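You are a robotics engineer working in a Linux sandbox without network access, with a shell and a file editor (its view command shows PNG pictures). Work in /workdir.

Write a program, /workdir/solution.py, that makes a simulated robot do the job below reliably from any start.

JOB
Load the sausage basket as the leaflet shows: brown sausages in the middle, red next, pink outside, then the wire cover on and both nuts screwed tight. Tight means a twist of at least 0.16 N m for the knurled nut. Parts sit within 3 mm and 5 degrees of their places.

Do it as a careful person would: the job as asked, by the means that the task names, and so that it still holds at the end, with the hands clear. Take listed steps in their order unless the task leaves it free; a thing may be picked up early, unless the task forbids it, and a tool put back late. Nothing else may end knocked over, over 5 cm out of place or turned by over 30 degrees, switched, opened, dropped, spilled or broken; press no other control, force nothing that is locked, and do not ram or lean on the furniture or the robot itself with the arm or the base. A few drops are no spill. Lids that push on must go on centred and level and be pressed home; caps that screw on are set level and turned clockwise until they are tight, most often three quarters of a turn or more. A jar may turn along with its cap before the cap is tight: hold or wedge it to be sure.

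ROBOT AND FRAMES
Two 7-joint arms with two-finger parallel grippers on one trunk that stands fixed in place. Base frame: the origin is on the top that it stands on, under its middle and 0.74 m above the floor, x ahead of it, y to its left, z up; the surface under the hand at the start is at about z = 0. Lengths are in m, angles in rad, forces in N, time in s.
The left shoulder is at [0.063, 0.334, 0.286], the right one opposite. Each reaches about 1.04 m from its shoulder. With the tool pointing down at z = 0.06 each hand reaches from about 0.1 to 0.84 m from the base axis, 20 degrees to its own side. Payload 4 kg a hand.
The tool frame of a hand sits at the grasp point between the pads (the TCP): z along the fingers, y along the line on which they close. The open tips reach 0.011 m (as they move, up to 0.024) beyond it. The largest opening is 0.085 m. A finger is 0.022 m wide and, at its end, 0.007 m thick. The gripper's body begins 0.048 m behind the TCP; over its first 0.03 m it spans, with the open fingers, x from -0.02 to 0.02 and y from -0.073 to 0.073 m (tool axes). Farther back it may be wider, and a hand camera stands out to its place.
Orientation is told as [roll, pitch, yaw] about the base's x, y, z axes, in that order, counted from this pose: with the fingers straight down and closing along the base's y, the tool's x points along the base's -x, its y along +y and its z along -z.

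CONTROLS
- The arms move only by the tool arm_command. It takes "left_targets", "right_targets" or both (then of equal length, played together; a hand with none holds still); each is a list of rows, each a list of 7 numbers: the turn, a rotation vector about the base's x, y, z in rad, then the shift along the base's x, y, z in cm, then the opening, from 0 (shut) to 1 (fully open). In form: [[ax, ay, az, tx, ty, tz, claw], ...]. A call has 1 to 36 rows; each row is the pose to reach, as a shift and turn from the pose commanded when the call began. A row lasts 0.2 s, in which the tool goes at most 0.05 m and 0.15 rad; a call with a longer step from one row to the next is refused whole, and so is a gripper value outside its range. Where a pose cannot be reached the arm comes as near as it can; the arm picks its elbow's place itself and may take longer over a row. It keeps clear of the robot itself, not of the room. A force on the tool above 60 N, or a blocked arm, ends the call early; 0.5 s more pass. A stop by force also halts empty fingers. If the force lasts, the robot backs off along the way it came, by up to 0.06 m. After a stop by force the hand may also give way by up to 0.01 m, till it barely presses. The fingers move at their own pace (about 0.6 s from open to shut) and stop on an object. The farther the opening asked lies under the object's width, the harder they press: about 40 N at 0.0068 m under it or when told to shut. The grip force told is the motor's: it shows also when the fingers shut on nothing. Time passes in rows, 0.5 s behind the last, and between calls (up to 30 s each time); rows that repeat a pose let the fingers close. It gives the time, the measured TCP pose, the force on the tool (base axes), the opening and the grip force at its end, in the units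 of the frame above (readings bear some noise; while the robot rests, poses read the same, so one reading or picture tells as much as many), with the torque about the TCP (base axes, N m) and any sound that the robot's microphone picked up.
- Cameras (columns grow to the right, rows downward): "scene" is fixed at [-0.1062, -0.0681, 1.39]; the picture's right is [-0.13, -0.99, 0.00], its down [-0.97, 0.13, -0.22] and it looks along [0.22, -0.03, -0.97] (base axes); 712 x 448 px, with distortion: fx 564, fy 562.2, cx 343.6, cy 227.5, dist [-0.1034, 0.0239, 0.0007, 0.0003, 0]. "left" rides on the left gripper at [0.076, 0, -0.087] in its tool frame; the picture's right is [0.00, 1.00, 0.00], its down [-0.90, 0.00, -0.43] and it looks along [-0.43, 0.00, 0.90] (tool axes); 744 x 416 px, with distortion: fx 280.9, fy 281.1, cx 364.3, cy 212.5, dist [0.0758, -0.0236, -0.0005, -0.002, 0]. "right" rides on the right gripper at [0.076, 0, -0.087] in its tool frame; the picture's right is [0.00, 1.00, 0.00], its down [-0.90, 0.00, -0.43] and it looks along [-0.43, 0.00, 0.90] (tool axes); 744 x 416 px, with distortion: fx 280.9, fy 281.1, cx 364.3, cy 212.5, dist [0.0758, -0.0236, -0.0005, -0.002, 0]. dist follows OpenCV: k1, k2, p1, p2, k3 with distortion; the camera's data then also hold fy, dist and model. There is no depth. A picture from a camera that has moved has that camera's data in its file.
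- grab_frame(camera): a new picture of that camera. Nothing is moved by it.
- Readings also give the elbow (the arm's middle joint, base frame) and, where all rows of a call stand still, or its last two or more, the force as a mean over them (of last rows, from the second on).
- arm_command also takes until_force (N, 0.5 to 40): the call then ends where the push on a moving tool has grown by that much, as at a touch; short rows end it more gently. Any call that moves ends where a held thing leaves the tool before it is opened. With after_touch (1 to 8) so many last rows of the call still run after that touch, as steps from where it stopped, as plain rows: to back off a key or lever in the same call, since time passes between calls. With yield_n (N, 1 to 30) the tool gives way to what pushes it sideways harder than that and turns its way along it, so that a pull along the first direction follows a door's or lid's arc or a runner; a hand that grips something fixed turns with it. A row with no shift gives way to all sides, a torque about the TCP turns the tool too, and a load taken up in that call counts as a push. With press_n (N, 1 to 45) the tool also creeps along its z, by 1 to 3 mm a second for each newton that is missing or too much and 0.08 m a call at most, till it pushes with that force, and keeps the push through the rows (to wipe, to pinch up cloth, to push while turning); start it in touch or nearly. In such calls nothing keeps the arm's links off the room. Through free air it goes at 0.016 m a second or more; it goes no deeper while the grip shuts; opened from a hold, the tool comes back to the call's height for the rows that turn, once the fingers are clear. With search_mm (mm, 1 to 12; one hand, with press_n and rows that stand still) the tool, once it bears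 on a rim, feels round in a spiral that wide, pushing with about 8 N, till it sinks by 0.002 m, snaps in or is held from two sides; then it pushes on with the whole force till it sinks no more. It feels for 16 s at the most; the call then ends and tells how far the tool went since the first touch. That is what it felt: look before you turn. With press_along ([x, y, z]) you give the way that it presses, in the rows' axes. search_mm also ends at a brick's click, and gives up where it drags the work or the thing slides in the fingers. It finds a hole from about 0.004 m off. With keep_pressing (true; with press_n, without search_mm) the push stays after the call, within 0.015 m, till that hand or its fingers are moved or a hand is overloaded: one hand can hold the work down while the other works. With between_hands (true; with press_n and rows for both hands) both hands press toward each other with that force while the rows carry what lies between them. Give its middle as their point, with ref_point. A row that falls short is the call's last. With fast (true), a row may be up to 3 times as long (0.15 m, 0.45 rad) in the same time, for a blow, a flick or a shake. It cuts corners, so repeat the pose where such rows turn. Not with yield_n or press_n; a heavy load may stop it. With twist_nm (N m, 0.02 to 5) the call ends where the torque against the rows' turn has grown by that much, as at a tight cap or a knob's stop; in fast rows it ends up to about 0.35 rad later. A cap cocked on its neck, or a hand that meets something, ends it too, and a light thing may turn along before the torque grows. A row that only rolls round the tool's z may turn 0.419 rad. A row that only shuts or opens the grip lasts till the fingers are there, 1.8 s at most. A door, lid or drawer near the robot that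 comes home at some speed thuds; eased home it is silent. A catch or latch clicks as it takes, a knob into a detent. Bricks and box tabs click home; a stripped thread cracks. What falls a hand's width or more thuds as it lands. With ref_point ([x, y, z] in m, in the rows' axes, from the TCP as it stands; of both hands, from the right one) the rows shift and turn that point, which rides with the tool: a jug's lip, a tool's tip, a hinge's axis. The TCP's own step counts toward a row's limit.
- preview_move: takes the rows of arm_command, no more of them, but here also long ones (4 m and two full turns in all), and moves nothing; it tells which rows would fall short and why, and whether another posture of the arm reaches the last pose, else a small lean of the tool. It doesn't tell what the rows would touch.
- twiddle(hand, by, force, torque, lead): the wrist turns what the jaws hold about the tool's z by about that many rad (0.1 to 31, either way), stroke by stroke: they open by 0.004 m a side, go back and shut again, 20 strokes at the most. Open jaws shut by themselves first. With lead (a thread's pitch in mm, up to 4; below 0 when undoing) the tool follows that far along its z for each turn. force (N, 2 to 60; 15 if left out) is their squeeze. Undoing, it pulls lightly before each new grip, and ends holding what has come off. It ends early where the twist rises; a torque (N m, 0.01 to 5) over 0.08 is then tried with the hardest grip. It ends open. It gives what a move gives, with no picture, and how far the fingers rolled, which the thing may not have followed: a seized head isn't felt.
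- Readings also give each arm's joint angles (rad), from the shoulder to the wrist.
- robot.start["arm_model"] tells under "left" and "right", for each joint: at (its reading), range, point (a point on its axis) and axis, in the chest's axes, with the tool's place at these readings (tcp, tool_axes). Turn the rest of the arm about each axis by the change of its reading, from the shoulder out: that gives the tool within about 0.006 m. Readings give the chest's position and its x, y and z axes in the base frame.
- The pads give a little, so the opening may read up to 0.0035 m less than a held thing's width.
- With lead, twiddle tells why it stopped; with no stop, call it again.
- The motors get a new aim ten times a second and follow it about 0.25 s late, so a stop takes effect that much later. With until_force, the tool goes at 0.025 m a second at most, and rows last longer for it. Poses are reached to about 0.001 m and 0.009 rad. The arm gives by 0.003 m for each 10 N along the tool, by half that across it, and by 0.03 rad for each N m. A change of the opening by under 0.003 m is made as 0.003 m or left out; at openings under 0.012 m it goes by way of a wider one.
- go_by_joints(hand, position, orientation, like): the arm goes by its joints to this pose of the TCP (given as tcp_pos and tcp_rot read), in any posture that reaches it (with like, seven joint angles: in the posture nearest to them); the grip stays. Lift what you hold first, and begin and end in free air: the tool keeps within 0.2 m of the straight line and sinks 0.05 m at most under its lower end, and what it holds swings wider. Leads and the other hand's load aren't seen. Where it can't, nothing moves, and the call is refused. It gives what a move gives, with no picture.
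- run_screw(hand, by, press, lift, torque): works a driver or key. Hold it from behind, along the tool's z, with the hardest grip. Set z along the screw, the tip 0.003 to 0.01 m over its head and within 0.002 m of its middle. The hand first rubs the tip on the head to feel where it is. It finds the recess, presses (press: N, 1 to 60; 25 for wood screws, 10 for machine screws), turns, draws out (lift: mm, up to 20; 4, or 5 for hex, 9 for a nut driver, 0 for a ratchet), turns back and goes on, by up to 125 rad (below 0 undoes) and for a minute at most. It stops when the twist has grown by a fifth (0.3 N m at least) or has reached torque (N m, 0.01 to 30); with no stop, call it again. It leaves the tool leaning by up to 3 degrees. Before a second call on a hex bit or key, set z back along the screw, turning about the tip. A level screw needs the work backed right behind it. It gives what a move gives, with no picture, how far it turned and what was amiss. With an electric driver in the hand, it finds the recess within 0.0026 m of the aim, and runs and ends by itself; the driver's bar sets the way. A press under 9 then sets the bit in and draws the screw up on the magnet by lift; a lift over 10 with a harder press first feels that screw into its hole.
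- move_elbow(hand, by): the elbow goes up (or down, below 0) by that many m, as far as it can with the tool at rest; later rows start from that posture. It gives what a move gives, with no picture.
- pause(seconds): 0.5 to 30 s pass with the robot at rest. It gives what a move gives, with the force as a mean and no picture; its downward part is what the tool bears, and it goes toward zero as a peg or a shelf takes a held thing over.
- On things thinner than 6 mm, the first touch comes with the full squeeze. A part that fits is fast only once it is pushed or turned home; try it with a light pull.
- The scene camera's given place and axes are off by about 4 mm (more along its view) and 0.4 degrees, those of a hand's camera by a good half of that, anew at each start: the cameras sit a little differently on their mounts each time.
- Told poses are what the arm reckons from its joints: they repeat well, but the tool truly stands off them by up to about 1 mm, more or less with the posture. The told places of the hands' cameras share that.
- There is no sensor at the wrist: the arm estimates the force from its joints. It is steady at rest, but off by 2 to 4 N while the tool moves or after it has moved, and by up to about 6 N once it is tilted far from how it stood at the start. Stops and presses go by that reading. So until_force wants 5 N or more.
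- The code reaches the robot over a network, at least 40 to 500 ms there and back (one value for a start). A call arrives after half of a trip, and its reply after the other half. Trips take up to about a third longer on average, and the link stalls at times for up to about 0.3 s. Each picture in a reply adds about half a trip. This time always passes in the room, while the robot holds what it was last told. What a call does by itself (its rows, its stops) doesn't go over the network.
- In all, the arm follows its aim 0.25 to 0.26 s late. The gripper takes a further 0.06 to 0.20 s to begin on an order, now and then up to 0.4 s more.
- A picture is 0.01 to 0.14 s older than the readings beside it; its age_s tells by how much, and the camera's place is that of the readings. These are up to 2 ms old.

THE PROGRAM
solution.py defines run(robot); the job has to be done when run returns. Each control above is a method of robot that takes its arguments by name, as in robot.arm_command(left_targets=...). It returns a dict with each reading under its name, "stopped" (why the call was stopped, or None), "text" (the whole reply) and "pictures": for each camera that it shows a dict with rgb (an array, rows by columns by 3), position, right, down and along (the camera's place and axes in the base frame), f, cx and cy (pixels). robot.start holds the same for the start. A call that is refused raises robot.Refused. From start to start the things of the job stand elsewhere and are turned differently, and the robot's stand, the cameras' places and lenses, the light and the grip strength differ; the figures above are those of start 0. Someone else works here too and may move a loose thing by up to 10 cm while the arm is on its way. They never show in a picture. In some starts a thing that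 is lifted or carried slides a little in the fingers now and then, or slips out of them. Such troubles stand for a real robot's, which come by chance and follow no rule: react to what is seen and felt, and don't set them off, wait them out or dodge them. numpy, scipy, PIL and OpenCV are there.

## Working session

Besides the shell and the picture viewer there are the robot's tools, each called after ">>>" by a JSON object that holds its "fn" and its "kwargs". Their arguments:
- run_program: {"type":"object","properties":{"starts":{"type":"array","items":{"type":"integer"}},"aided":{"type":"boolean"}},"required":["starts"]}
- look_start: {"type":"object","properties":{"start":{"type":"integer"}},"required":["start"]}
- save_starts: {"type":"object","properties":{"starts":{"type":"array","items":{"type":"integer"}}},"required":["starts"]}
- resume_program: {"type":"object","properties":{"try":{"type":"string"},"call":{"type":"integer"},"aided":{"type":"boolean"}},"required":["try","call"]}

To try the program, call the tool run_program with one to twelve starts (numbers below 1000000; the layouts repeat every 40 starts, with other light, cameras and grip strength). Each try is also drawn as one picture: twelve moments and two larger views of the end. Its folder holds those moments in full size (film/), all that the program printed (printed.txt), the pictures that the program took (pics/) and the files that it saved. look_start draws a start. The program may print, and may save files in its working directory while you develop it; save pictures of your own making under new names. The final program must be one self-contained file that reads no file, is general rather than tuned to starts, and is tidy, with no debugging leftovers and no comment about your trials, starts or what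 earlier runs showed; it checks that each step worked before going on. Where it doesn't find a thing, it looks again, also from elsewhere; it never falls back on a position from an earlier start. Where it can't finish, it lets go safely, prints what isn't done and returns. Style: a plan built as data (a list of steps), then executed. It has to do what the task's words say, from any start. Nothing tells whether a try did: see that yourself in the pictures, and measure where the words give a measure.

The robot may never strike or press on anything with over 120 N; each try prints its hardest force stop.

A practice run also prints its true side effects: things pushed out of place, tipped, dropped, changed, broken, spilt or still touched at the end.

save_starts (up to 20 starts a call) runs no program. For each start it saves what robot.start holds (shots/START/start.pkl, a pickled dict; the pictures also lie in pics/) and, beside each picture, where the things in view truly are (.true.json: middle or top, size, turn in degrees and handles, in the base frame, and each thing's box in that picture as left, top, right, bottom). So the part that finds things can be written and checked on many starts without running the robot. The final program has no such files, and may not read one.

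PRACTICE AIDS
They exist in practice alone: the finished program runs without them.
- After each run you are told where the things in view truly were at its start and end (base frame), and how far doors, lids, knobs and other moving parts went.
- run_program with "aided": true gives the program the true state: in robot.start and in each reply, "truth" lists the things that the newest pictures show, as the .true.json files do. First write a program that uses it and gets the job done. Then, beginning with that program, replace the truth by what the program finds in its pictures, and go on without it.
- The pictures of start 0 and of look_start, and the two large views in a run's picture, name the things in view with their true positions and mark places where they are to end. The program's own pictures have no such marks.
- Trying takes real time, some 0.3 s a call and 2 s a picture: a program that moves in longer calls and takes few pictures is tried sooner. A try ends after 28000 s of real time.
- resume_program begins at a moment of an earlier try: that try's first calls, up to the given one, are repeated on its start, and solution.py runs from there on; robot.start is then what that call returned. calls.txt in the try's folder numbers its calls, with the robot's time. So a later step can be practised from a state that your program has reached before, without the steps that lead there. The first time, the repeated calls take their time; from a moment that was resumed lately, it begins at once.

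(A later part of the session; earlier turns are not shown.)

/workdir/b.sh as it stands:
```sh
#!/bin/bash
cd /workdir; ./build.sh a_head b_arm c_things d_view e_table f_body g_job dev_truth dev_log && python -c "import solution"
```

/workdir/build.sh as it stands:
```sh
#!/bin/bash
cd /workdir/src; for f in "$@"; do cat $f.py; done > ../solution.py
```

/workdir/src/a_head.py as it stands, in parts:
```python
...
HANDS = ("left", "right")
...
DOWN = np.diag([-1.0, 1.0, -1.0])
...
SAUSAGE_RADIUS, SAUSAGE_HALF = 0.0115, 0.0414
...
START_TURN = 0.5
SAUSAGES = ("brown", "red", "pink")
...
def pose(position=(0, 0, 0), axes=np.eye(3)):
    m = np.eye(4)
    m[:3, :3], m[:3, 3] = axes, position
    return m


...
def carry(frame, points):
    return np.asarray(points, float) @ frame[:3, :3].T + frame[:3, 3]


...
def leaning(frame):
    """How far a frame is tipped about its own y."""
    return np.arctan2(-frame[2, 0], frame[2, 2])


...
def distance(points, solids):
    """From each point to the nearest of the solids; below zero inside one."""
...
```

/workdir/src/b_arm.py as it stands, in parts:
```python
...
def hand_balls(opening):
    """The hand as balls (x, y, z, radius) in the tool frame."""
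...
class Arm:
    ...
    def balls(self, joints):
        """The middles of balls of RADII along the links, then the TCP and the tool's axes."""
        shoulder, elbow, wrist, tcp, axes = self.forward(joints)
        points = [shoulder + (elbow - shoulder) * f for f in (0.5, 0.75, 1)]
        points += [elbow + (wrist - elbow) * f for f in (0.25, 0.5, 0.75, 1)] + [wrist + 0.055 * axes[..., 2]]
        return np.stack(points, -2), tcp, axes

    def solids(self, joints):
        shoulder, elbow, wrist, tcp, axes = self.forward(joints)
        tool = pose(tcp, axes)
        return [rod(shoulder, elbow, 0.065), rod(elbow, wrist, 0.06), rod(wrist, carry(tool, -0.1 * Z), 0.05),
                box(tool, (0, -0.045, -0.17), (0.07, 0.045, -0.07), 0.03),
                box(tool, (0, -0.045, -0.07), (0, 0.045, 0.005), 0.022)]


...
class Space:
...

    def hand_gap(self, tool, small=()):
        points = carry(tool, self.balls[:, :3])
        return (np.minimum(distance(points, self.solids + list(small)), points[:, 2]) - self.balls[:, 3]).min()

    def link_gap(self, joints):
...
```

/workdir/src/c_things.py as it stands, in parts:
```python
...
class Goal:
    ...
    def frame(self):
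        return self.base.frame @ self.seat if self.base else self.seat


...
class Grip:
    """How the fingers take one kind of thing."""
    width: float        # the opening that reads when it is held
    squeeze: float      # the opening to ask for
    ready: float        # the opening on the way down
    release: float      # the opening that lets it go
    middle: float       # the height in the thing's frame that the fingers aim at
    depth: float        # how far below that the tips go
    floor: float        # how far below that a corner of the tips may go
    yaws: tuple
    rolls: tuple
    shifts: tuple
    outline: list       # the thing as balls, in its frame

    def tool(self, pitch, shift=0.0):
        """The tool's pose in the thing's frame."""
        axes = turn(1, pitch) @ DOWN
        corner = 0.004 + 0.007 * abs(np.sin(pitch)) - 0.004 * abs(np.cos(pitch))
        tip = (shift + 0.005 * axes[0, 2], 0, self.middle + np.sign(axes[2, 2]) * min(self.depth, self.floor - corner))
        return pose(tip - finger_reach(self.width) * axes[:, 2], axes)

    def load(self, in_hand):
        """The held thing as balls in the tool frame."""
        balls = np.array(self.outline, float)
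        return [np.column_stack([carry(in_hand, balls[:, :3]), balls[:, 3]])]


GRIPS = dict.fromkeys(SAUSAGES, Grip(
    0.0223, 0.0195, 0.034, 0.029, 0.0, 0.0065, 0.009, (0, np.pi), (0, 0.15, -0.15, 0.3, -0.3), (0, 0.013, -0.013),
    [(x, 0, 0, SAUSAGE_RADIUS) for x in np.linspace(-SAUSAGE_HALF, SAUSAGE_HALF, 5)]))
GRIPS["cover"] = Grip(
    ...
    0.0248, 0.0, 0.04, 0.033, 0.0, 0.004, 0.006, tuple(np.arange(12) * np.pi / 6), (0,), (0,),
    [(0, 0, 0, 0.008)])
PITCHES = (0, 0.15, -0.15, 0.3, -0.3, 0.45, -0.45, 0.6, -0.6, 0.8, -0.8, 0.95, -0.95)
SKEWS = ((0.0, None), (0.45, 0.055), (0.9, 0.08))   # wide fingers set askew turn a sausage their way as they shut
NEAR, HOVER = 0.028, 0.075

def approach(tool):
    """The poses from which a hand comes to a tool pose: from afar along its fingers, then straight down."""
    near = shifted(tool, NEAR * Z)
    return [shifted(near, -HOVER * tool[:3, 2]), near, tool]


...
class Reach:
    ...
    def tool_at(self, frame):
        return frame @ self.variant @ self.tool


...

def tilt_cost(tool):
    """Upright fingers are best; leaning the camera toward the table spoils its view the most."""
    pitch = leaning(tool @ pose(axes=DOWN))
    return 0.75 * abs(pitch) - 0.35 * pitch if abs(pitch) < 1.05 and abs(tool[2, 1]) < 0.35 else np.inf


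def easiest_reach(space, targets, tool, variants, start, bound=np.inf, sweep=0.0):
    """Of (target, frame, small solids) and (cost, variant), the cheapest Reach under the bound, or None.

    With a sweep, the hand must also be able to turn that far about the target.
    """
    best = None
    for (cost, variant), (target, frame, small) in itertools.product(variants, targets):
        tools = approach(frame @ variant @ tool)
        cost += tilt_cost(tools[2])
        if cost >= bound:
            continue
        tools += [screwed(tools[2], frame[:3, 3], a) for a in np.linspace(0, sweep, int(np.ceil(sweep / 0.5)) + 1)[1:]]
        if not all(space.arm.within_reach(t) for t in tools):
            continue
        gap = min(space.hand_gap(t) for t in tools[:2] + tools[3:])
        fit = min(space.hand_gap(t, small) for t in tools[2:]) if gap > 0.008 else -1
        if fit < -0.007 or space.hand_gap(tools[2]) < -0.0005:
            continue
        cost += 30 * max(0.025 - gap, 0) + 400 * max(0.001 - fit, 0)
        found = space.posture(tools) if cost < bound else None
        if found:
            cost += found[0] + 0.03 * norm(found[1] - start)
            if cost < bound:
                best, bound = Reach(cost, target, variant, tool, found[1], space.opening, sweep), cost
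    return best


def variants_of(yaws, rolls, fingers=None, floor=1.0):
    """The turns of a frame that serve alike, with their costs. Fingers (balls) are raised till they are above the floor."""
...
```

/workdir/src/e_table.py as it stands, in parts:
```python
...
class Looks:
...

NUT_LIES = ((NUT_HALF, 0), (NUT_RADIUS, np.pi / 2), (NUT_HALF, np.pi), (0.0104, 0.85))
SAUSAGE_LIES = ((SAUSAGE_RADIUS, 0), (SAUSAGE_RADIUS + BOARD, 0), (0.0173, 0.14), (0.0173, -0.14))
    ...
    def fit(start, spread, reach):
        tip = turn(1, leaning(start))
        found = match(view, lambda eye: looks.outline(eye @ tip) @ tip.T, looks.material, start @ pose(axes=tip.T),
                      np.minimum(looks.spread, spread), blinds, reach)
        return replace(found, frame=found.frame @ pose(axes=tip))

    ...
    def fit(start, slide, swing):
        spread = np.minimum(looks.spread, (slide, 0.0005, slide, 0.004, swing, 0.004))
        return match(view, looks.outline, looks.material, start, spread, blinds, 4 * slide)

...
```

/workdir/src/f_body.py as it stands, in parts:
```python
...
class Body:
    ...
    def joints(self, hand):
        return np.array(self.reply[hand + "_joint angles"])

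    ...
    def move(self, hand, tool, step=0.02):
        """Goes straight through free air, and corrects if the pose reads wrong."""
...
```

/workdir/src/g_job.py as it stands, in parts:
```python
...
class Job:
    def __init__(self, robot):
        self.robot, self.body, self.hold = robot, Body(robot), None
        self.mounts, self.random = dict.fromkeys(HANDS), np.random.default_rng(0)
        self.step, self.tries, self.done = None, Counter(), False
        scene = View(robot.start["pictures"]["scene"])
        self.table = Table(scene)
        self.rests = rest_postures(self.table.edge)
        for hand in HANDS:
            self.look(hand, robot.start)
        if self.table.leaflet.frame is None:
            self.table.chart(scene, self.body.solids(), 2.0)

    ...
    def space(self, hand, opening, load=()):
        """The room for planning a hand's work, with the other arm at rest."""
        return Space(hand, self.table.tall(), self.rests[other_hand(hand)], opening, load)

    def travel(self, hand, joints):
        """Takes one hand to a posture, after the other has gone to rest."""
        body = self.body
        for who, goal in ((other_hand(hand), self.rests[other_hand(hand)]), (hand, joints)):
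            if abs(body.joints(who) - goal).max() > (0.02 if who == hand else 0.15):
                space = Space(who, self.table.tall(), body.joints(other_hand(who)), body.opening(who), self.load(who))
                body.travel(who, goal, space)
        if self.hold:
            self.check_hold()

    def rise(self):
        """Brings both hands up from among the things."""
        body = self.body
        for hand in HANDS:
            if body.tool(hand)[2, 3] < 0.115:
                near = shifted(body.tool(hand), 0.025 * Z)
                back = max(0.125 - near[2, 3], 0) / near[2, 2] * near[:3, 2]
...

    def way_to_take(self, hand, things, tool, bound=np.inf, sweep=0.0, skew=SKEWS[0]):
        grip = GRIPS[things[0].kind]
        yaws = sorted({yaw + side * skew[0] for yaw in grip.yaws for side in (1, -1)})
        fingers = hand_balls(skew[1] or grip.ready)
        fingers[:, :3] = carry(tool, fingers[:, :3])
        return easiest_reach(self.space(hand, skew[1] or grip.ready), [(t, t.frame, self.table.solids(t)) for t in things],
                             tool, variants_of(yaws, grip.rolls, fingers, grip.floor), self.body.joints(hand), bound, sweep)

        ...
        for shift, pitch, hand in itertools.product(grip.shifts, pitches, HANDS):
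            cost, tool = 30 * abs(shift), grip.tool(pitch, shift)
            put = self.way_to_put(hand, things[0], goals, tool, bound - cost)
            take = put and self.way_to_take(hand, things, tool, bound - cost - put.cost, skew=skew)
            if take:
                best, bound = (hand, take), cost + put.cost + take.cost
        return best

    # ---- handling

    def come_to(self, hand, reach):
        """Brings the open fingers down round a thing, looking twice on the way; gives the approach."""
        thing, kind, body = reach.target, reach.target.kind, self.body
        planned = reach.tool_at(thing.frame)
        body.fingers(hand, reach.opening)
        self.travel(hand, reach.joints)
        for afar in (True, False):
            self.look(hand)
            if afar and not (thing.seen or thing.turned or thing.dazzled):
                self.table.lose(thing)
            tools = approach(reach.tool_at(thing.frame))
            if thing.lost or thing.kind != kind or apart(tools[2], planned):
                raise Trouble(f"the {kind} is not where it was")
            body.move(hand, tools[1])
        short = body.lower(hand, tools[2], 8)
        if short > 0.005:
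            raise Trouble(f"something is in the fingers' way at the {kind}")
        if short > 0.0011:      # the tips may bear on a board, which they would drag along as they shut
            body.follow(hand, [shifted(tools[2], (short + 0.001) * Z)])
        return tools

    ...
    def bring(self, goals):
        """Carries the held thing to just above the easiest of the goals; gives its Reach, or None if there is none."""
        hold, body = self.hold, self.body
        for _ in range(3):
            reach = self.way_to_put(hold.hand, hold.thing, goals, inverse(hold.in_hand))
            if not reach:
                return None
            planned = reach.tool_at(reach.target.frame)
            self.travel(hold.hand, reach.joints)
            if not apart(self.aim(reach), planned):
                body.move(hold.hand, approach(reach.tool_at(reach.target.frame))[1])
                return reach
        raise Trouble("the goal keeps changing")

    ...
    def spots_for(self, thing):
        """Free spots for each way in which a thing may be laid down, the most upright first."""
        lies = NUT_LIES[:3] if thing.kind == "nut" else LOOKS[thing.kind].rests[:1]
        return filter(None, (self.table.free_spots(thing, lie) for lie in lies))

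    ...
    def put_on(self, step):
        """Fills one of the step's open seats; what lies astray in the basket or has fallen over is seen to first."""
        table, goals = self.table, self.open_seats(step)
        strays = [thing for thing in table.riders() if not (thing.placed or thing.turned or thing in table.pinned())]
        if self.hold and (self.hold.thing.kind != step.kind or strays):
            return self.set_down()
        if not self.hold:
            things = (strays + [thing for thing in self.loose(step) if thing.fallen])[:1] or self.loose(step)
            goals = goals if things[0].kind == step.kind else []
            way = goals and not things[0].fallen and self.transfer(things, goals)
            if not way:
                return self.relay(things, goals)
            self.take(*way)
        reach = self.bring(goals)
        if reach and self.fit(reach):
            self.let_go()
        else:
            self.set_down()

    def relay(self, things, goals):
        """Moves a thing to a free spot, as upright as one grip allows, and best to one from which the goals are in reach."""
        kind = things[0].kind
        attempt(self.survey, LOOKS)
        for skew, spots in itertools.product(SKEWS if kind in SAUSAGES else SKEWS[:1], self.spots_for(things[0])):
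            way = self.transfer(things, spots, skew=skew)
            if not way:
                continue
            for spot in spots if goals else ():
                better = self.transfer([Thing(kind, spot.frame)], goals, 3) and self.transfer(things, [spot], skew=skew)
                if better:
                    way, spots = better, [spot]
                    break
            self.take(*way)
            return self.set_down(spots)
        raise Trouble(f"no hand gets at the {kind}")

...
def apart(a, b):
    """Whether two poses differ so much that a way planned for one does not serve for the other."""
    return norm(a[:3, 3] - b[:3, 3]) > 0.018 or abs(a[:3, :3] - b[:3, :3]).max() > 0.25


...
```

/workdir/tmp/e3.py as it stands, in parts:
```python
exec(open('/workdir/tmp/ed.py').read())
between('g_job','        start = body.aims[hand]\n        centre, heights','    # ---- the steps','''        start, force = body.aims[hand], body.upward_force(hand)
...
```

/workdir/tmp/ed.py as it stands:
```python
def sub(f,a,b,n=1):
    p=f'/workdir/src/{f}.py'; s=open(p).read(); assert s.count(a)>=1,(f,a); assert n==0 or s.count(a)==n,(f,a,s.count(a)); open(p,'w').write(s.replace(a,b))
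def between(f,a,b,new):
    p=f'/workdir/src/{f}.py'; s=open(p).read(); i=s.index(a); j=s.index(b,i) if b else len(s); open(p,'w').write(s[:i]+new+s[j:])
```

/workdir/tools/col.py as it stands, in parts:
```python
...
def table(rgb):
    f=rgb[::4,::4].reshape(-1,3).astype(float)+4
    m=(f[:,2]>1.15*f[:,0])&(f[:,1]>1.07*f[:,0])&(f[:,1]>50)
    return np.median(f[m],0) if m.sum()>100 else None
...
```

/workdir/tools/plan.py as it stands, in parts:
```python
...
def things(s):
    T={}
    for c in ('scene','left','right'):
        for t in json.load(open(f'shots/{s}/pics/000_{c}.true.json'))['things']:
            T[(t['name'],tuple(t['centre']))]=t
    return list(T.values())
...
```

```bash
cd /workdir; for d in runs/02[0-8]_*; do echo "$d: $(grep -c '^take' $d/log.txt) takes; $(grep -c SLID $d/log.txt) slid; $(grep PRINT $d/log.txt | cut -c7- | sort | uniq -c | tr -s ' ' | tr '\n' ';')"; done; cat tmp/ed.py; cat tools/endstate.py
```

```text
runs/020_start2: 3 takes; 0 slid; 
runs/020_start4: 8 takes; 0 slid; 
runs/020_start8: 10 takes; 0 slid; 
runs/021_start8:  takes;  slid; 
runs/022_start8:  takes;  slid; 
runs/023_start8:  takes;  slid; 
runs/024_start4:  takes;  slid; 
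runs/025_start0: 7 takes; 0 slid;  1 Not done: nuts screwed tight; 1 Not done: nuts started on the studs; 1 Not done: red sausages next to them; 1 go_by_joints was refused: it found no way there; nothing moved; 1 looks 59 cpu 95; 1 no clear way for the arm; 1 not found: red; 1 stopped (right hand): the held thing left the tool; the commanded pose is now the measured one; 3 the arm came to another posture; 1 the pink is not in the fingers; 1 the red is not where it was;
runs/026_start0: 9 takes; 0 slid;  1 looks 65 cpu 54; 2 something is in the fingers' way at the pink; 1 the hand did not come to its pose; 1 the red is not where it was;
runs/026_start23: 4 takes; 2 slid;  1 Not done: nuts screwed tight; 1 Not done: nuts started on the studs; 1 Not done: pink sausages outside; 1 Not done: wire cover on the studs; 1 looks 90 cpu 196; 2 no clear way for the arm; 6 not found: pink;
runs/026_start4: 4 takes; 0 slid;  1 Not done: nuts screwed tight; 1 Not done: nuts started on the studs; 1 Not done: pink sausages outside; 1 Not done: wire cover on the studs; 1 looks 96 cpu 186; 8 not found: pink;
runs/027_start0: 9 takes; 2 slid;  1 looks 57 cpu 47;
runs/027_start23: 10 takes; 0 slid;  1 looks 62 cpu 56; 1 no clear way for the arm; 1 relay pink; 2 set_down pink; 1 stopped (right hand): the held thing left the tool; the commanded pose is now the measured one; 1 the basket is not where it was; 1 the nut is not in the fingers;
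runs/027_start4: 10 takes; 0 slid;  1 looks 67 cpu 58; 1 relay pink; 1 set_down pink; 1 the pink is not where it was;
runs/028_start13: 9 takes; 0 slid;  1 looks 54 cpu 47;
runs/028_start2: 11 takes; 2 slid;  1 looks 65 cpu 56; 1 stopped (left hand): the held thing left the tool; the commanded pose is now the measured one; 1 the pink is not in the fingers;
runs/028_start29: 4 takes; 0 slid;  1 Not done: nuts screwed tight; 1 Not done: nuts started on the studs; 1 Not done: pink sausages outside; 1 Not done: wire cover on the studs; 1 looks 75 cpu 147; 9 not found: pink;
runs/028_start36: 11 takes; 6 slid;  1 looks 103 cpu 78; 1 relay pink; 2 set_down nut; 1 stopped (right hand): the held thing left the tool; the commanded pose is now the measured one; 1 stopped in row 4 (right hand): the held thing left the tool; the commanded pose is now the measured one; 1 stopped in row 5 (left hand): the held thing left the tool; the commanded pose is now the measured one; 1 stopped in row 5 (right hand): the held thing left the tool; the commanded pose is now the measured one; 5 the nut is not in the fingers; 2 the pink is not in the fingers;
runs/028_start37: 10 takes; 0 slid;  1 looks 68 cpu 65; 1 relay pink; 1 set_down pink;
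runs/028_start8: 10 takes; 0 slid;  1 looks 61 cpu 54; 1 relay pink; 1 set_down pink;
def sub(f,a,b,n=1):
    p=f'/workdir/src/{f}.py'; s=open(p).read(); assert s.count(a)>=1,(f,a); assert n==0 or s.count(a)==n,(f,a,s.count(a)); open(p,'w').write(s.replace(a,b))
def between(f,a,b,new):
    p=f'/workdir/src/{f}.py'; s=open(p).read(); i=s.index(a); j=s.index(b,i) if b else len(s); open(p,'w').write(s[:i]+new+s[j:])
"""offsets of the parts from their seats: from an aided run's last truth, or from pasted text on stdin"""
import sys,re,pickle,numpy as np
SEAT={'beef':(0.019,0.026),'chorizo':(0.057,0.026),'pork':(0.095,0.026),'wire':(0,0.061),'knurled':(0.127,0.0515)}
def report(name,T):
    B=[t for t in T if t[0]=='sausage'][0]; P=[t for t in T if t[0] in SEAT]; best=None
    for yaw in B[2]+np.linspace(-.5,.5,11):
        a=np.radians(yaw); R=np.array([[np.cos(a),np.sin(a)],[-np.sin(a),np.cos(a)]]); out=[]
        for k,c,y in P:
            p=R@(np.array(c[:2])-B[1][:2]); e=np.array([abs(p[0])-SEAT[k][0],p[1],c[2]-SEAT[k][1]])*1000
            out.append((k[:4]+'+-'[int(p[0]<0)],np.linalg.norm(e),0 if k=='knurled' else abs((y-B[2]+90)%180-90),e))
        s=sum(o[1]**2 for o in out if o[0][0] in'kw')+1e-3*abs(yaw-B[2])
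        if best is None or s<best[0]: best=(s,out)
    out=best[1]; ok=len({o[0] for o in out})==9 and all(o[1]<3 and o[2]<5 for o in out)
    print(name,'OK ' if ok else 'BAD',len(out),f'max {max(o[1] for o in out):.1f} mm {max(o[2] for o in out):.0f} deg',*[f'{o[0]}{o[3].round(1)}' for o in out if o[1]>2])
if len(sys.argv)>1:
    for run in sys.argv[1:]:
        R=pickle.load(open(f'{run}/rec.pkl','rb')); T=[r['truth'] for n,k,r in R if n=='grab_frame'][-1]
        try: report(run,[(t['name'].split()[0],t['centre'],t['yaw']) for t in T])
        except Exception as e: print(run,'??',e)
else:
    for line in sys.stdin:
        if ':' not in line: continue
        name,rest=line.split(':',1); T=[]
        for part in rest.split(';'):
            w=part.split(); T.append(({k[0]:k for k in [*SEAT,'sausage']}[w[0][0]],[float(x)/1000 for x in w[1:4]],float(w[4]) if len(w)>4 else 0))
        report(name,T)grep: runs/021_start8/log.txt: No such file or directory
grep: runs/021_start8/log.txt: No such file or directory
grep: runs/021_start8/log.txt: No such file or directory
grep: runs/022_start8/log.txt: No such file or directory
grep: runs/022_start8/log.txt: No such file or directory
grep: runs/022_start8/log.txt: No such file or directory
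grep: runs/023_start8/log.txt: No such file or directory
grep: runs/023_start8/log.txt: No such file or directory
grep: runs/023_start8/log.txt: No such file or directory
grep: runs/024_start4/log.txt: No such file or directory
grep: runs/024_start4/log.txt: No such file or directory
grep: runs/024_start4/log.txt: No such file or directory
```

```bash
cd /workdir; cp -r src src_bak6; grep -h '^take' runs/029*/log.txt runs/030*/log.txt | awk '{print $3,$9,$11}' | tr '\n' ';'; cat > tmp/e1.py <<'EOF'
exec(open('/workdir/tmp/ed.py').read())
sub('e_table',"(0.0104, 0.85))","(0.0102, 0.72))")
# grips: skews
sub('c_things',"""    outline: list       # the thing as balls, in its frame
""","""    outline: list       # the thing as balls, in its frame
    skews: tuple = ()   # (yaw, opening) of rough grips, which only serve to move it to a better spot
""")
sub('c_things',"""np.linspace(-SAUSAGE_HALF, SAUSAGE_HALF, 5)]))""","""np.linspace(-SAUSAGE_HALF, SAUSAGE_HALF, 5)], ((0.45, 0.055), (0.9, 0.08))))""")
sub('c_things',"""    [(0, 0, 0, 0.008)])""","""    [(0, 0, 0, 0.008)], ((np.pi / 24, 0.04),))""")
between('c_things',"SKEWS = (","NEAR, HOVER","")
between('c_things',"def tilt_cost","def easiest_reach",'''def tilt_cost(tool, need_of_view=1):
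    """Upright fingers are best; leaning the camera toward the table also spoils its view."""
    pitch = leaning(tool @ pose(axes=DOWN))
    if abs(pitch) > 1.05 or abs(tool[2, 1]) > 0.35:
        return np.inf
    return 0.4 * abs(pitch) + 0.7 * need_of_view * max(-pitch, 0)


''')
sub('c_things',"def easiest_reach(space, targets, tool, variants, start, bound=np.inf, sweep=0.0):","def easiest_reach(space, targets, tool, variants, start, toll, bound, sweep):")
sub('c_things',"""    With a sweep, the hand""","""    The toll gives the cost of a tool pose. With a sweep, the hand""")
sub('c_things',"cost += tilt_cost(tools[2])","cost += toll(tools[2])")
sub('b_arm' if 'def hand_gap' in open('/workdir/src/b_arm.py').read() else 'a_head',"""        points = carry(tool, self.balls[:, :3])
        return (np.minimum(distance(points, self.solids + list(small)), points[:, 2]) - self.balls[:, 3]).min()
""","""        \"\"\"Clearance of the hand; of the small things, all but its fingers keeps a wider berth.\"\"\"
        points, radii = carry(tool, self.balls[:, :3]), self.balls[:, 3]
        gaps = distance(points, self.solids), distance(points, small) - 0.02 * (radii > 0.025), points[:, 2]
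        return (np.min(gaps, 0) - radii).min()
""")
between('g_job',"    def way_to_take","    # ---- handling",'''    def toll(self, tool, need_of_view=1):
        """What a tool pose costs for its tilt, and for each time that it was tried in vain."""
        return tilt_cost(tool, need_of_view) + sum(not apart(tool, old) for old in self.tried)

    def way_to_take(self, hand, things, tool, bound=np.inf, sweep=0.0, skew=None):
        grip, fallen = GRIPS[things[0].kind], things[0].fallen
        askew, opening = skew or (0.0, grip.ready)
        fingers = hand_balls(opening)
        fingers[:, :3] = carry(tool, fingers[:, :3])
        variants = variants_of(sorted({yaw + side * askew for yaw in grip.yaws for side in (1, -1)}),
                               grip.rolls, fingers, grip.floor)
        if skew and fallen:
            variants = [(cost, pose(axes=things[0].frame[:3, :3].T) @ variant) for cost, variant in variants]
        targets = [(thing, thing.frame, self.table.solids(thing)) for thing in things]
        return easiest_reach(self.space(hand, opening), targets, tool, variants, self.body.joints(hand),
                             lambda tool: self.toll(tool, 3 if fallen else 1), bound, sweep)

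    def way_to_put(self, hand, thing, goals, tool, bound=np.inf):
        grip, small, on_basket = GRIPS[thing.kind], self.table.solids(thing), bool(goals[0].base)
        return easiest_reach(self.space(hand, grip.release), [(goal, goal.frame, small) for goal in goals], tool,
                             variants_of(grip.yaws, grip.rolls[:3 if on_basket else 1]), self.body.joints(hand),
                             self.toll, bound, START_TURN if thing.kind == "nut" and on_basket else 0.0)

    def transfer(self, things, goals, bound=np.inf, skew=None):
        """The easiest hand and way to take one of the things so that it can be put at one of the goals."""
        grip, best = GRIPS[things[0].kind], None
        lean = leaning(things[0].frame) if things[0].fallen and not skew else 0
        pitches = dict.fromkeys(pitch + side * lean for pitch in PITCHES for side in (1, -1))
        for shift, pitch, hand in itertools.product(grip.shifts, pitches, HANDS):
            cost, tool = 30 * abs(shift), grip.tool(pitch, shift)
            take = self.way_to_take(hand, things, tool, bound - cost, skew=skew)
            put = take and self.way_to_put(hand, things[0], goals, tool, bound - cost - take.cost)
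            if put:
                best, bound = (hand, take), cost + take.cost + put.cost
        return best

''')
sub('g_job',"""        self.step, self.tries, self.done = None, Counter(), False
""","""        self.step, self.tries, self.done = None, Counter(), False
        self.tried = []     # the tool poses aimed at since a thing last went into its seat
""")
sub('g_job',"""        planned = reach.tool_at(thing.frame)
""","""        planned = reach.tool_at(thing.frame)
        self.tried.append(planned)
""")
sub('g_job',"""                body.move(hold.hand, approach(reach.tool_at(reach.target.frame))[1])
""","""                self.tried.append(planned)
                body.move(hold.hand, approach(reach.tool_at(reach.target.frame))[1])
""")
sub('g_job',"""        if reach and self.fit(reach):
""","""        if reach and self.fit(reach):
            self.tried = []
""")
sub('g_job',"""        self.check_hold()
        body.move(hand, tools[1], step=0.01)
        body.move(hand, tools[0])

    def check_hold(self):
        hold, grip = self.hold, GRIPS[self.hold.thing.kind]
        if abs(self.body.opening(hold.hand) - grip.width) > 0.002:
""","""        self.check_hold(np.inf if thing.fallen else 0.002)
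        body.move(hand, tools[1], step=0.01)
        body.move(hand, tools[0])

    def check_hold(self, leeway=np.inf):
        \"\"\"The fingers must be stopped by something, and within the leeway of the held thing's width.\"\"\"
        hold, grip = self.hold, GRIPS[self.hold.thing.kind]
        opening = self.body.opening(hold.hand)
        if opening < max(grip.squeeze + 0.0008, 0.005) or abs(opening - grip.width) > leeway:
""")
sub('g_job',"""        for skew, spots in itertools.product(SKEWS if kind in SAUSAGES else SKEWS[:1], self.spots_for(things[0])):
            way = self.transfer(things, spots, skew=skew)
""","""        for bound, skew, spots in itertools.product((5, np.inf), (None, *GRIPS[kind].skews), self.spots_for(things[0])):
            way = self.transfer(things, spots, bound, skew)
""")
sub('g_job',"self.transfer(things, [spot], skew=skew)","self.transfer(things, [spot], bound, skew)")
EOF
python tmp/e1.py && ./b.sh && grep -n SKEWS src/[a-g]_*.py
```

```text
nut 0.5 0.72;nut 0.3 -0.7;nut 0.2 0.64;nut 0.6 0.72;nut 0.5 -0.7;nut 0.2 -0.15;nut 0.0 -0.0;nut 0.0 -0.0;nut 1.0 0.72;nut 0.7 0.83;nut 0.1 -0.0;nut 0.2 0.64;nut 0.6 -0.72;nut 0.9 0.7;nut 0.5 -0.72;nut 1.2 -0.7;nut 0.1 -0.0;nut 0.1 -0.0;nut 0.1 0.15;nut 1.2 0.56;nut 0.4 0.64;nut 0.1 0.3;
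```

>>> {"fn": "run_program", "kwargs": {"starts": [29,36,9,31,25,1], "aided": true}}

```text
start 29: the program ran to its end; ended at 929 s after 387 calls; force stops 0; side effects: none; picture: runs/031_start29/film.png
truly, at the start (base frame, m): sausage basket middle [0.241, -0.455, 0.026], turned -89.0 degrees; pork sausage middle [0.261, -0.185, 0.02], turned -166.0 degrees; chorizo sausage middle [0.092, -0.149, 0.012], turned 12.0 degrees; beef sausage middle [0.209, -0.2, 0.02], turned 3.0 degrees; beef sausage middle [0.378, -0.713, 0.02], turned -4.0 degrees; chorizo sausage middle [0.297, -0.733, 0.02], turned 14.0 degrees; pork sausage middle [0.116, -0.655, 0.012], turned 26.0 degrees; wire cover middle [0.415, -0.47, 0.022], turned -90.0 degrees; knurled nut middle [0.381, -0.278, 0.008], turned 166.0 degrees; knurled nut middle [0.572, -0.693, 0.008], turned -21.0 degrees; meat board middle [0.319, -0.704, 0.004], turned -99.0 degrees; corn wheel middle [0.406, 0.003, 0.023], turned -170.0 degrees; courgette slice middle [0.406, -0.072, 0.022], turned -130.0 degrees; leaflet middle [0.614, 0.205, 0.133], turned -90.0 degrees; onion slice middle [0.406, 0.078, 0.02], turned 150.0 degrees; corn wheel middle [0.33, -0.072, 0.023], turned 110.0 degrees
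truly, at the end (base frame, m): sausage basket middle [0.241, -0.457, 0.026], turned -89.0 degrees; pork sausage middle [0.242, -0.551, 0.026], turned 91.0 degrees; chorizo sausage middle [0.241, -0.399, 0.026], turned -89.0 degrees; beef sausage middle [0.241, -0.476, 0.026], turned -89.0 degrees; beef sausage middle [0.241, -0.438, 0.026], turned 91.0 degrees; chorizo sausage middle [0.242, -0.514, 0.026], turned -89.0 degrees; pork sausage middle [0.241, -0.361, 0.026], turned 91.0 degrees; wire cover middle [0.241, -0.457, 0.061], turned 91.0 degrees; knurled nut middle [0.243, -0.584, 0.051], turned 110.0 degrees; knurled nut middle [0.24, -0.33, 0.051], turned 134.0 degrees
[65s] something is in the fingers' way at the brown
[131s] the brown is not in the fingers
[929s] looks 60 cpu 78

start 36: the program ran to its end; ended at 709 s after 327 calls; force stops 0; side effects: none; picture: runs/031_start36/film.png
truly, at the start (base frame, m): sausage basket middle [0.211, -0.327, 0.026], turned -88.0 degrees; pork sausage middle [0.309, -0.029, 0.02], turned -12.0 degrees; chorizo sausage middle [0.044, -0.207, 0.012], turned 125.0 degrees; beef sausage middle [0.244, -0.069, 0.02], turned 6.0 degrees; beef sausage middle [0.263, -0.595, 0.02], turned 2.0 degrees; chorizo sausage middle [0.203, -0.592, 0.02], turned -3.0 degrees; pork sausage middle [0.143, -0.589, 0.02], turned -8.0 degrees; wire cover middle [0.365, -0.32, 0.022], turned -90.0 degrees; knurled nut middle [0.405, -0.099, 0.008], turned -18.0 degrees; knurled nut middle [0.497, -0.524, 0.008], turned 169.0 degrees; leaflet middle [0.545, -0.258, 0.133], turned -91.0 degrees; courgette slice middle [0.356, 0.078, 0.022], turned -130.0 degrees; corn wheel middle [0.28, 0.078, 0.023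], turned 110.0 degrees; meat board middle [0.203, -0.592, 0.004], turned -93.0 degrees; corn wheel middle [0.356, 0.153, 0.023], turned -170.0 degrees; meat board middle [0.244, -0.069, 0.004], turned -84.0 degrees
truly, at the end (base frame, m): sausage basket middle [0.21, -0.327, 0.026], turned -89.0 degrees; pork sausage middle [0.209, -0.232, 0.026], turned 91.0 degrees; chorizo sausage middle [0.209, -0.269, 0.026], turned 91.0 degrees; beef sausage middle [0.21, -0.307, 0.026], turned -89.0 degrees; beef sausage middle [0.211, -0.346, 0.026], turned -89.0 degrees; chorizo sausage middle [0.212, -0.384, 0.026], turned -89.0 degrees; pork sausage middle [0.232, -0.478, 0.012], turned -84.0 degrees; wire cover middle [0.365, -0.32, 0.022], turned -90.0 degrees; knurled nut middle [0.405, -0.099, 0.008], turned -18.0 degrees; knurled nut middle [0.497, -0.524, 0.008], turned 169.0 degrees
[73s] stopped in row 4 (left hand): the held thing left the tool; the commanded pose is now the measured one
[74s] the brown is not in the fingers
[359s] relay pink
[387s] set_down pink
[390s] stopped (right hand): the held thing left the tool; the commanded pose is now the measured one
[391s] the pink is not in the fingers
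[430s] stopped (right hand): the held thing left the tool; the commanded pose is now the measured one
[432s] the pink is not in the fingers
[454s] something is in the fingers' way at the pink
[471s] something is in the fingers' way at the pink
[495s] something is in the fingers' way at the pink
[518s] something is in the fingers' way at the pink
[540s] something is in the fingers' way at the pink
[564s] something is in the fingers' way at the pink
[587s] something is in the fingers' way at the pink
[610s] something is in the fingers' way at the pink
[633s] something is in the fingers' way at the pink
[657s] something is in the fingers' way at the pink
[674s] something is in the fingers' way at the pink
[700s] something is in the fingers' way at the pink
[709s] Not done: pink sausages outside
[709s] Not done: wire cover on the studs
[709s] Not done: nuts started on the studs
[709s] Not done: nuts screwed tight
[709s] looks 74 cpu 118

start 9: the program ran to its end; ended at 1062 s after 427 calls; force stops 0; side effects: none; picture: runs/031_start9/film.png
truly, at the start (base frame, m): sausage basket middle [0.246, -0.272, 0.026], turned -77.0 degrees; pork sausage middle [0.531, -0.039, 0.012], turned -86.0 degrees; chorizo sausage middle [0.183, -0.061, 0.017], turned 108.0 degrees; beef sausage middle [0.291, -0.007, 0.02], turned 4.0 degrees; beef sausage middle [0.436, -0.508, 0.012], turned -148.0 degrees; chorizo sausage middle [0.286, -0.522, 0.02], turned 3.0 degrees; pork sausage middle [0.226, -0.525, 0.02], turned -2.0 degrees; wire cover middle [0.413, -0.273, 0.022], turned -87.0 degrees; knurled nut middle [0.111, 0.012, 0.008], turned -164.0 degrees; knurled nut middle [0.125, -0.412, 0.008], turned -3.0 degrees; meat board middle [0.291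, -0.007, 0.004], turned -86.0 degrees; courgette slice middle [0.406, 0.128, 0.022], turned -130.0 degrees; corn wheel middle [0.33, 0.128, 0.023], turned 110.0 degrees; onion slice middle [0.254, 0.128, 0.02], turned -10.0 degrees; corn wheel middle [0.406, 0.203, 0.023], turned -170.0 degrees; onion slice middle [0.33, 0.203, 0.02], turned 70.0 degrees
truly, at the end (base frame, m): 
[91s] stopped (left hand): the held thing left the tool; the commanded pose is now the measured one
[92s] the brown is not in the fingers
[120s] something is in the fingers' way at the brown
[152s] something is in the fingers' way at the brown
[227s] the brown is not where it was
[1062s] looks 67 cpu 111

start 31: the program ran to its end; ended at 922 s after 373 calls; force stops 0; side effects: none; picture: runs/031_start31/film.png
truly, at the start (base frame, m): sausage basket middle [0.226, -0.028, 0.026], turned -86.0 degrees; pork sausage middle [0.353, 0.249, 0.02], turned -162.0 degrees; chorizo sausage middle [0.235, 0.235, 0.02], turned -169.0 degrees; beef sausage middle [0.088, 0.102, 0.012], turned -50.0 degrees; beef sausage middle [0.398, -0.207, 0.012], turned -91.0 degrees; chorizo sausage middle [0.235, -0.258, 0.02], turned 0.0 degrees; pork sausage middle [0.062, -0.178, 0.012], turned -138.0 degrees; wire cover middle [0.365, -0.02, 0.022], turned -90.0 degrees; knurled nut middle [0.414, 0.16, 0.008], turned -132.0 degrees; knurled nut middle [0.421, -0.289, 0.008], turned 119.0 degrees; leaflet middle [0.564, -0.02, 0.133], turned -90.0 degrees; meat board middle [0.287, 0.218, 0.004], turned -90.0 degrees; courgette slice middle [0.356, 0.378, 0.022], turned -130.0 degrees; meat board middle [0.235, -0.258, 0.004], turned -90.0 degrees; corn wheel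 middle [0.28, 0.378, 0.023], turned 110.0 degrees; corn wheel middle [0.356, 0.453, 0.023], turned -170.0 degrees
truly, at the end (base frame, m): sausage basket middle [0.225, -0.03, 0.026], turned -86.0 degrees; pork sausage middle [0.219, 0.065, 0.026], turned -86.0 degrees; chorizo sausage middle [0.223, 0.026, 0.026], turned -86.0 degrees; beef sausage middle [0.222, -0.011, 0.026], turned -86.0 degrees; beef sausage middle [0.228, -0.05, 0.026], turned -86.0 degrees; chorizo sausage middle [0.23, -0.087, 0.026], turned 94.0 degrees; pork sausage middle [0.233, -0.125, 0.026], turned 95.0 degrees; wire cover middle [0.225, -0.03, 0.061], turned -86.0 degrees; knurled nut middle [0.216, 0.096, 0.051], turned -176.0 degrees; knurled nut middle [0.234, -0.157, 0.051], turned 100.0 degrees
[226s] stopped (left hand): the held thing left the tool; the commanded pose is now the measured one
[227s] the red is not in the fingers
[922s] looks 59 cpu 89

start 25: the program ran to its end; ended at 852 s after 382 calls; force stops 0; side effects: none; picture: runs/031_start25/film.png
truly, at the start (base frame, m): sausage basket middle [0.24, -0.573, 0.026], turned -85.0 degrees; pork sausage middle [0.44, -0.274, 0.012], turned 119.0 degrees; chorizo sausage middle [0.209, -0.382, 0.02], turned -110.0 degrees; beef sausage middle [0.299, -0.334, 0.02], turned -1.0 degrees; beef sausage middle [0.291, -0.839, 0.02], turned 5.0 degrees; chorizo sausage middle [0.231, -0.84, 0.02], turned 0.0 degrees; pork sausage middle [0.119, -0.812, 0.016], turned 44.0 degrees; wire cover middle [0.416, -0.616, 0.022], turned -84.0 degrees; knurled nut middle [0.29, -0.235, 0.008], turned -92.0 degrees; knurled nut middle [0.469, -0.819, 0.008], turned 57.0 degrees; corn wheel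 middle [0.406, -0.097, 0.023], turned -170.0 degrees; leaflet middle [0.601, -0.576, 0.133], turned -89.0 degrees; onion slice middle [0.406, -0.022, 0.02], turned 150.0 degrees; courgette slice middle [0.406, -0.172, 0.022], turned -130.0 degrees; onion slice middle [0.33, -0.097, 0.02], turned 70.0 degrees; courgette slice middle [0.33, -0.022, 0.022], turned 30.0 degrees
truly, at the end (base frame, m): sausage basket middle [0.239, -0.572, 0.026], turned -85.0 degrees; pork sausage middle [0.247, -0.666, 0.026], turned -85.0 degrees; chorizo sausage middle [0.235, -0.514, 0.026], turned -85.0 degrees; beef sausage middle [0.239, -0.552, 0.026], turned -85.0 degrees; beef sausage middle [0.241, -0.591, 0.026], turned -85.0 degrees; chorizo sausage middle [0.245, -0.629, 0.026], turned -85.0 degrees; pork sausage middle [0.231, -0.478, 0.026], turned -85.0 degrees; wire cover middle [0.238, -0.572, 0.061], turned 95.0 degrees; knurled nut middle [0.228, -0.445, 0.051], turned -138.0 degrees; knurled nut middle [0.249, -0.698, 0.051], turned 102.0 degrees
[194s] go_by_joints was refused: it found no way there; nothing moved
[230s] the pink is not where it was
[852s] looks 58 cpu 82

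start 1: the program ran to its end; ended at 938 s after 362 calls; force stops 0; side effects: none; picture: runs/031_start1/film.png
truly, at the start (base frame, m): sausage basket middle [0.254, -0.169, 0.026], turned -90.0 degrees; pork sausage middle [0.421, 0.091, 0.012], turned 133.0 degrees; chorizo sausage middle [0.131, 0.159, 0.012], turned -35.0 degrees; beef sausage middle [0.216, 0.044, 0.02], turned 72.0 degrees; beef sausage middle [0.316, -0.417, 0.02], turned 1.0 degrees; chorizo sausage middle [0.256, -0.413, 0.02], turned -4.0 degrees; pork sausage middle [0.196, -0.409, 0.02], turned -9.0 degrees; wire cover middle [0.395, -0.187, 0.022], turned -89.0 degrees; knurled nut middle [0.44, -0.02, 0.008], turned -85.0 degrees; knurled nut middle [0.441, -0.434, 0.008], turned 85.0 degrees; leaflet middle [0.6, -0.126, 0.133], turned -88.0 degrees; meat board middle [0.256, -0.413, 0.004], turned -94.0 degrees; courgette slice middle [0.406, 0.228, 0.022], turned -130.0 degrees; meat board middle [0.246, 0.077, 0.004], turned -76.0 degrees; corn wheel middle [0.33, 0.228, 0.023], turned 110.0 degrees; corn wheel middle [0.406, 0.303, 0.023], turned -170.0 degrees
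truly, at the end (base frame, m): sausage basket middle [0.254, -0.169, 0.026], turned -91.0 degrees; pork sausage middle [0.257, -0.074, 0.026], turned 89.0 degrees; chorizo sausage middle [0.255, -0.112, 0.026], turned 89.0 degrees; beef sausage middle [0.255, -0.149, 0.026], turned -91.0 degrees; beef sausage middle [0.254, -0.187, 0.026], turned -91.0 degrees; chorizo sausage middle [0.253, -0.225, 0.026], turned -91.0 degrees; pork sausage middle [0.253, -0.263, 0.026], turned -91.0 degrees; wire cover middle [0.254, -0.169, 0.061], turned -91.0 degrees; knurled nut middle [0.256, -0.042, 0.051], turned -103.0 degrees; knurled nut middle [0.252, -0.296, 0.051], turned 35.0 degrees
[87s] the brown is not where it was
[938s] looks 59 cpu 82
```

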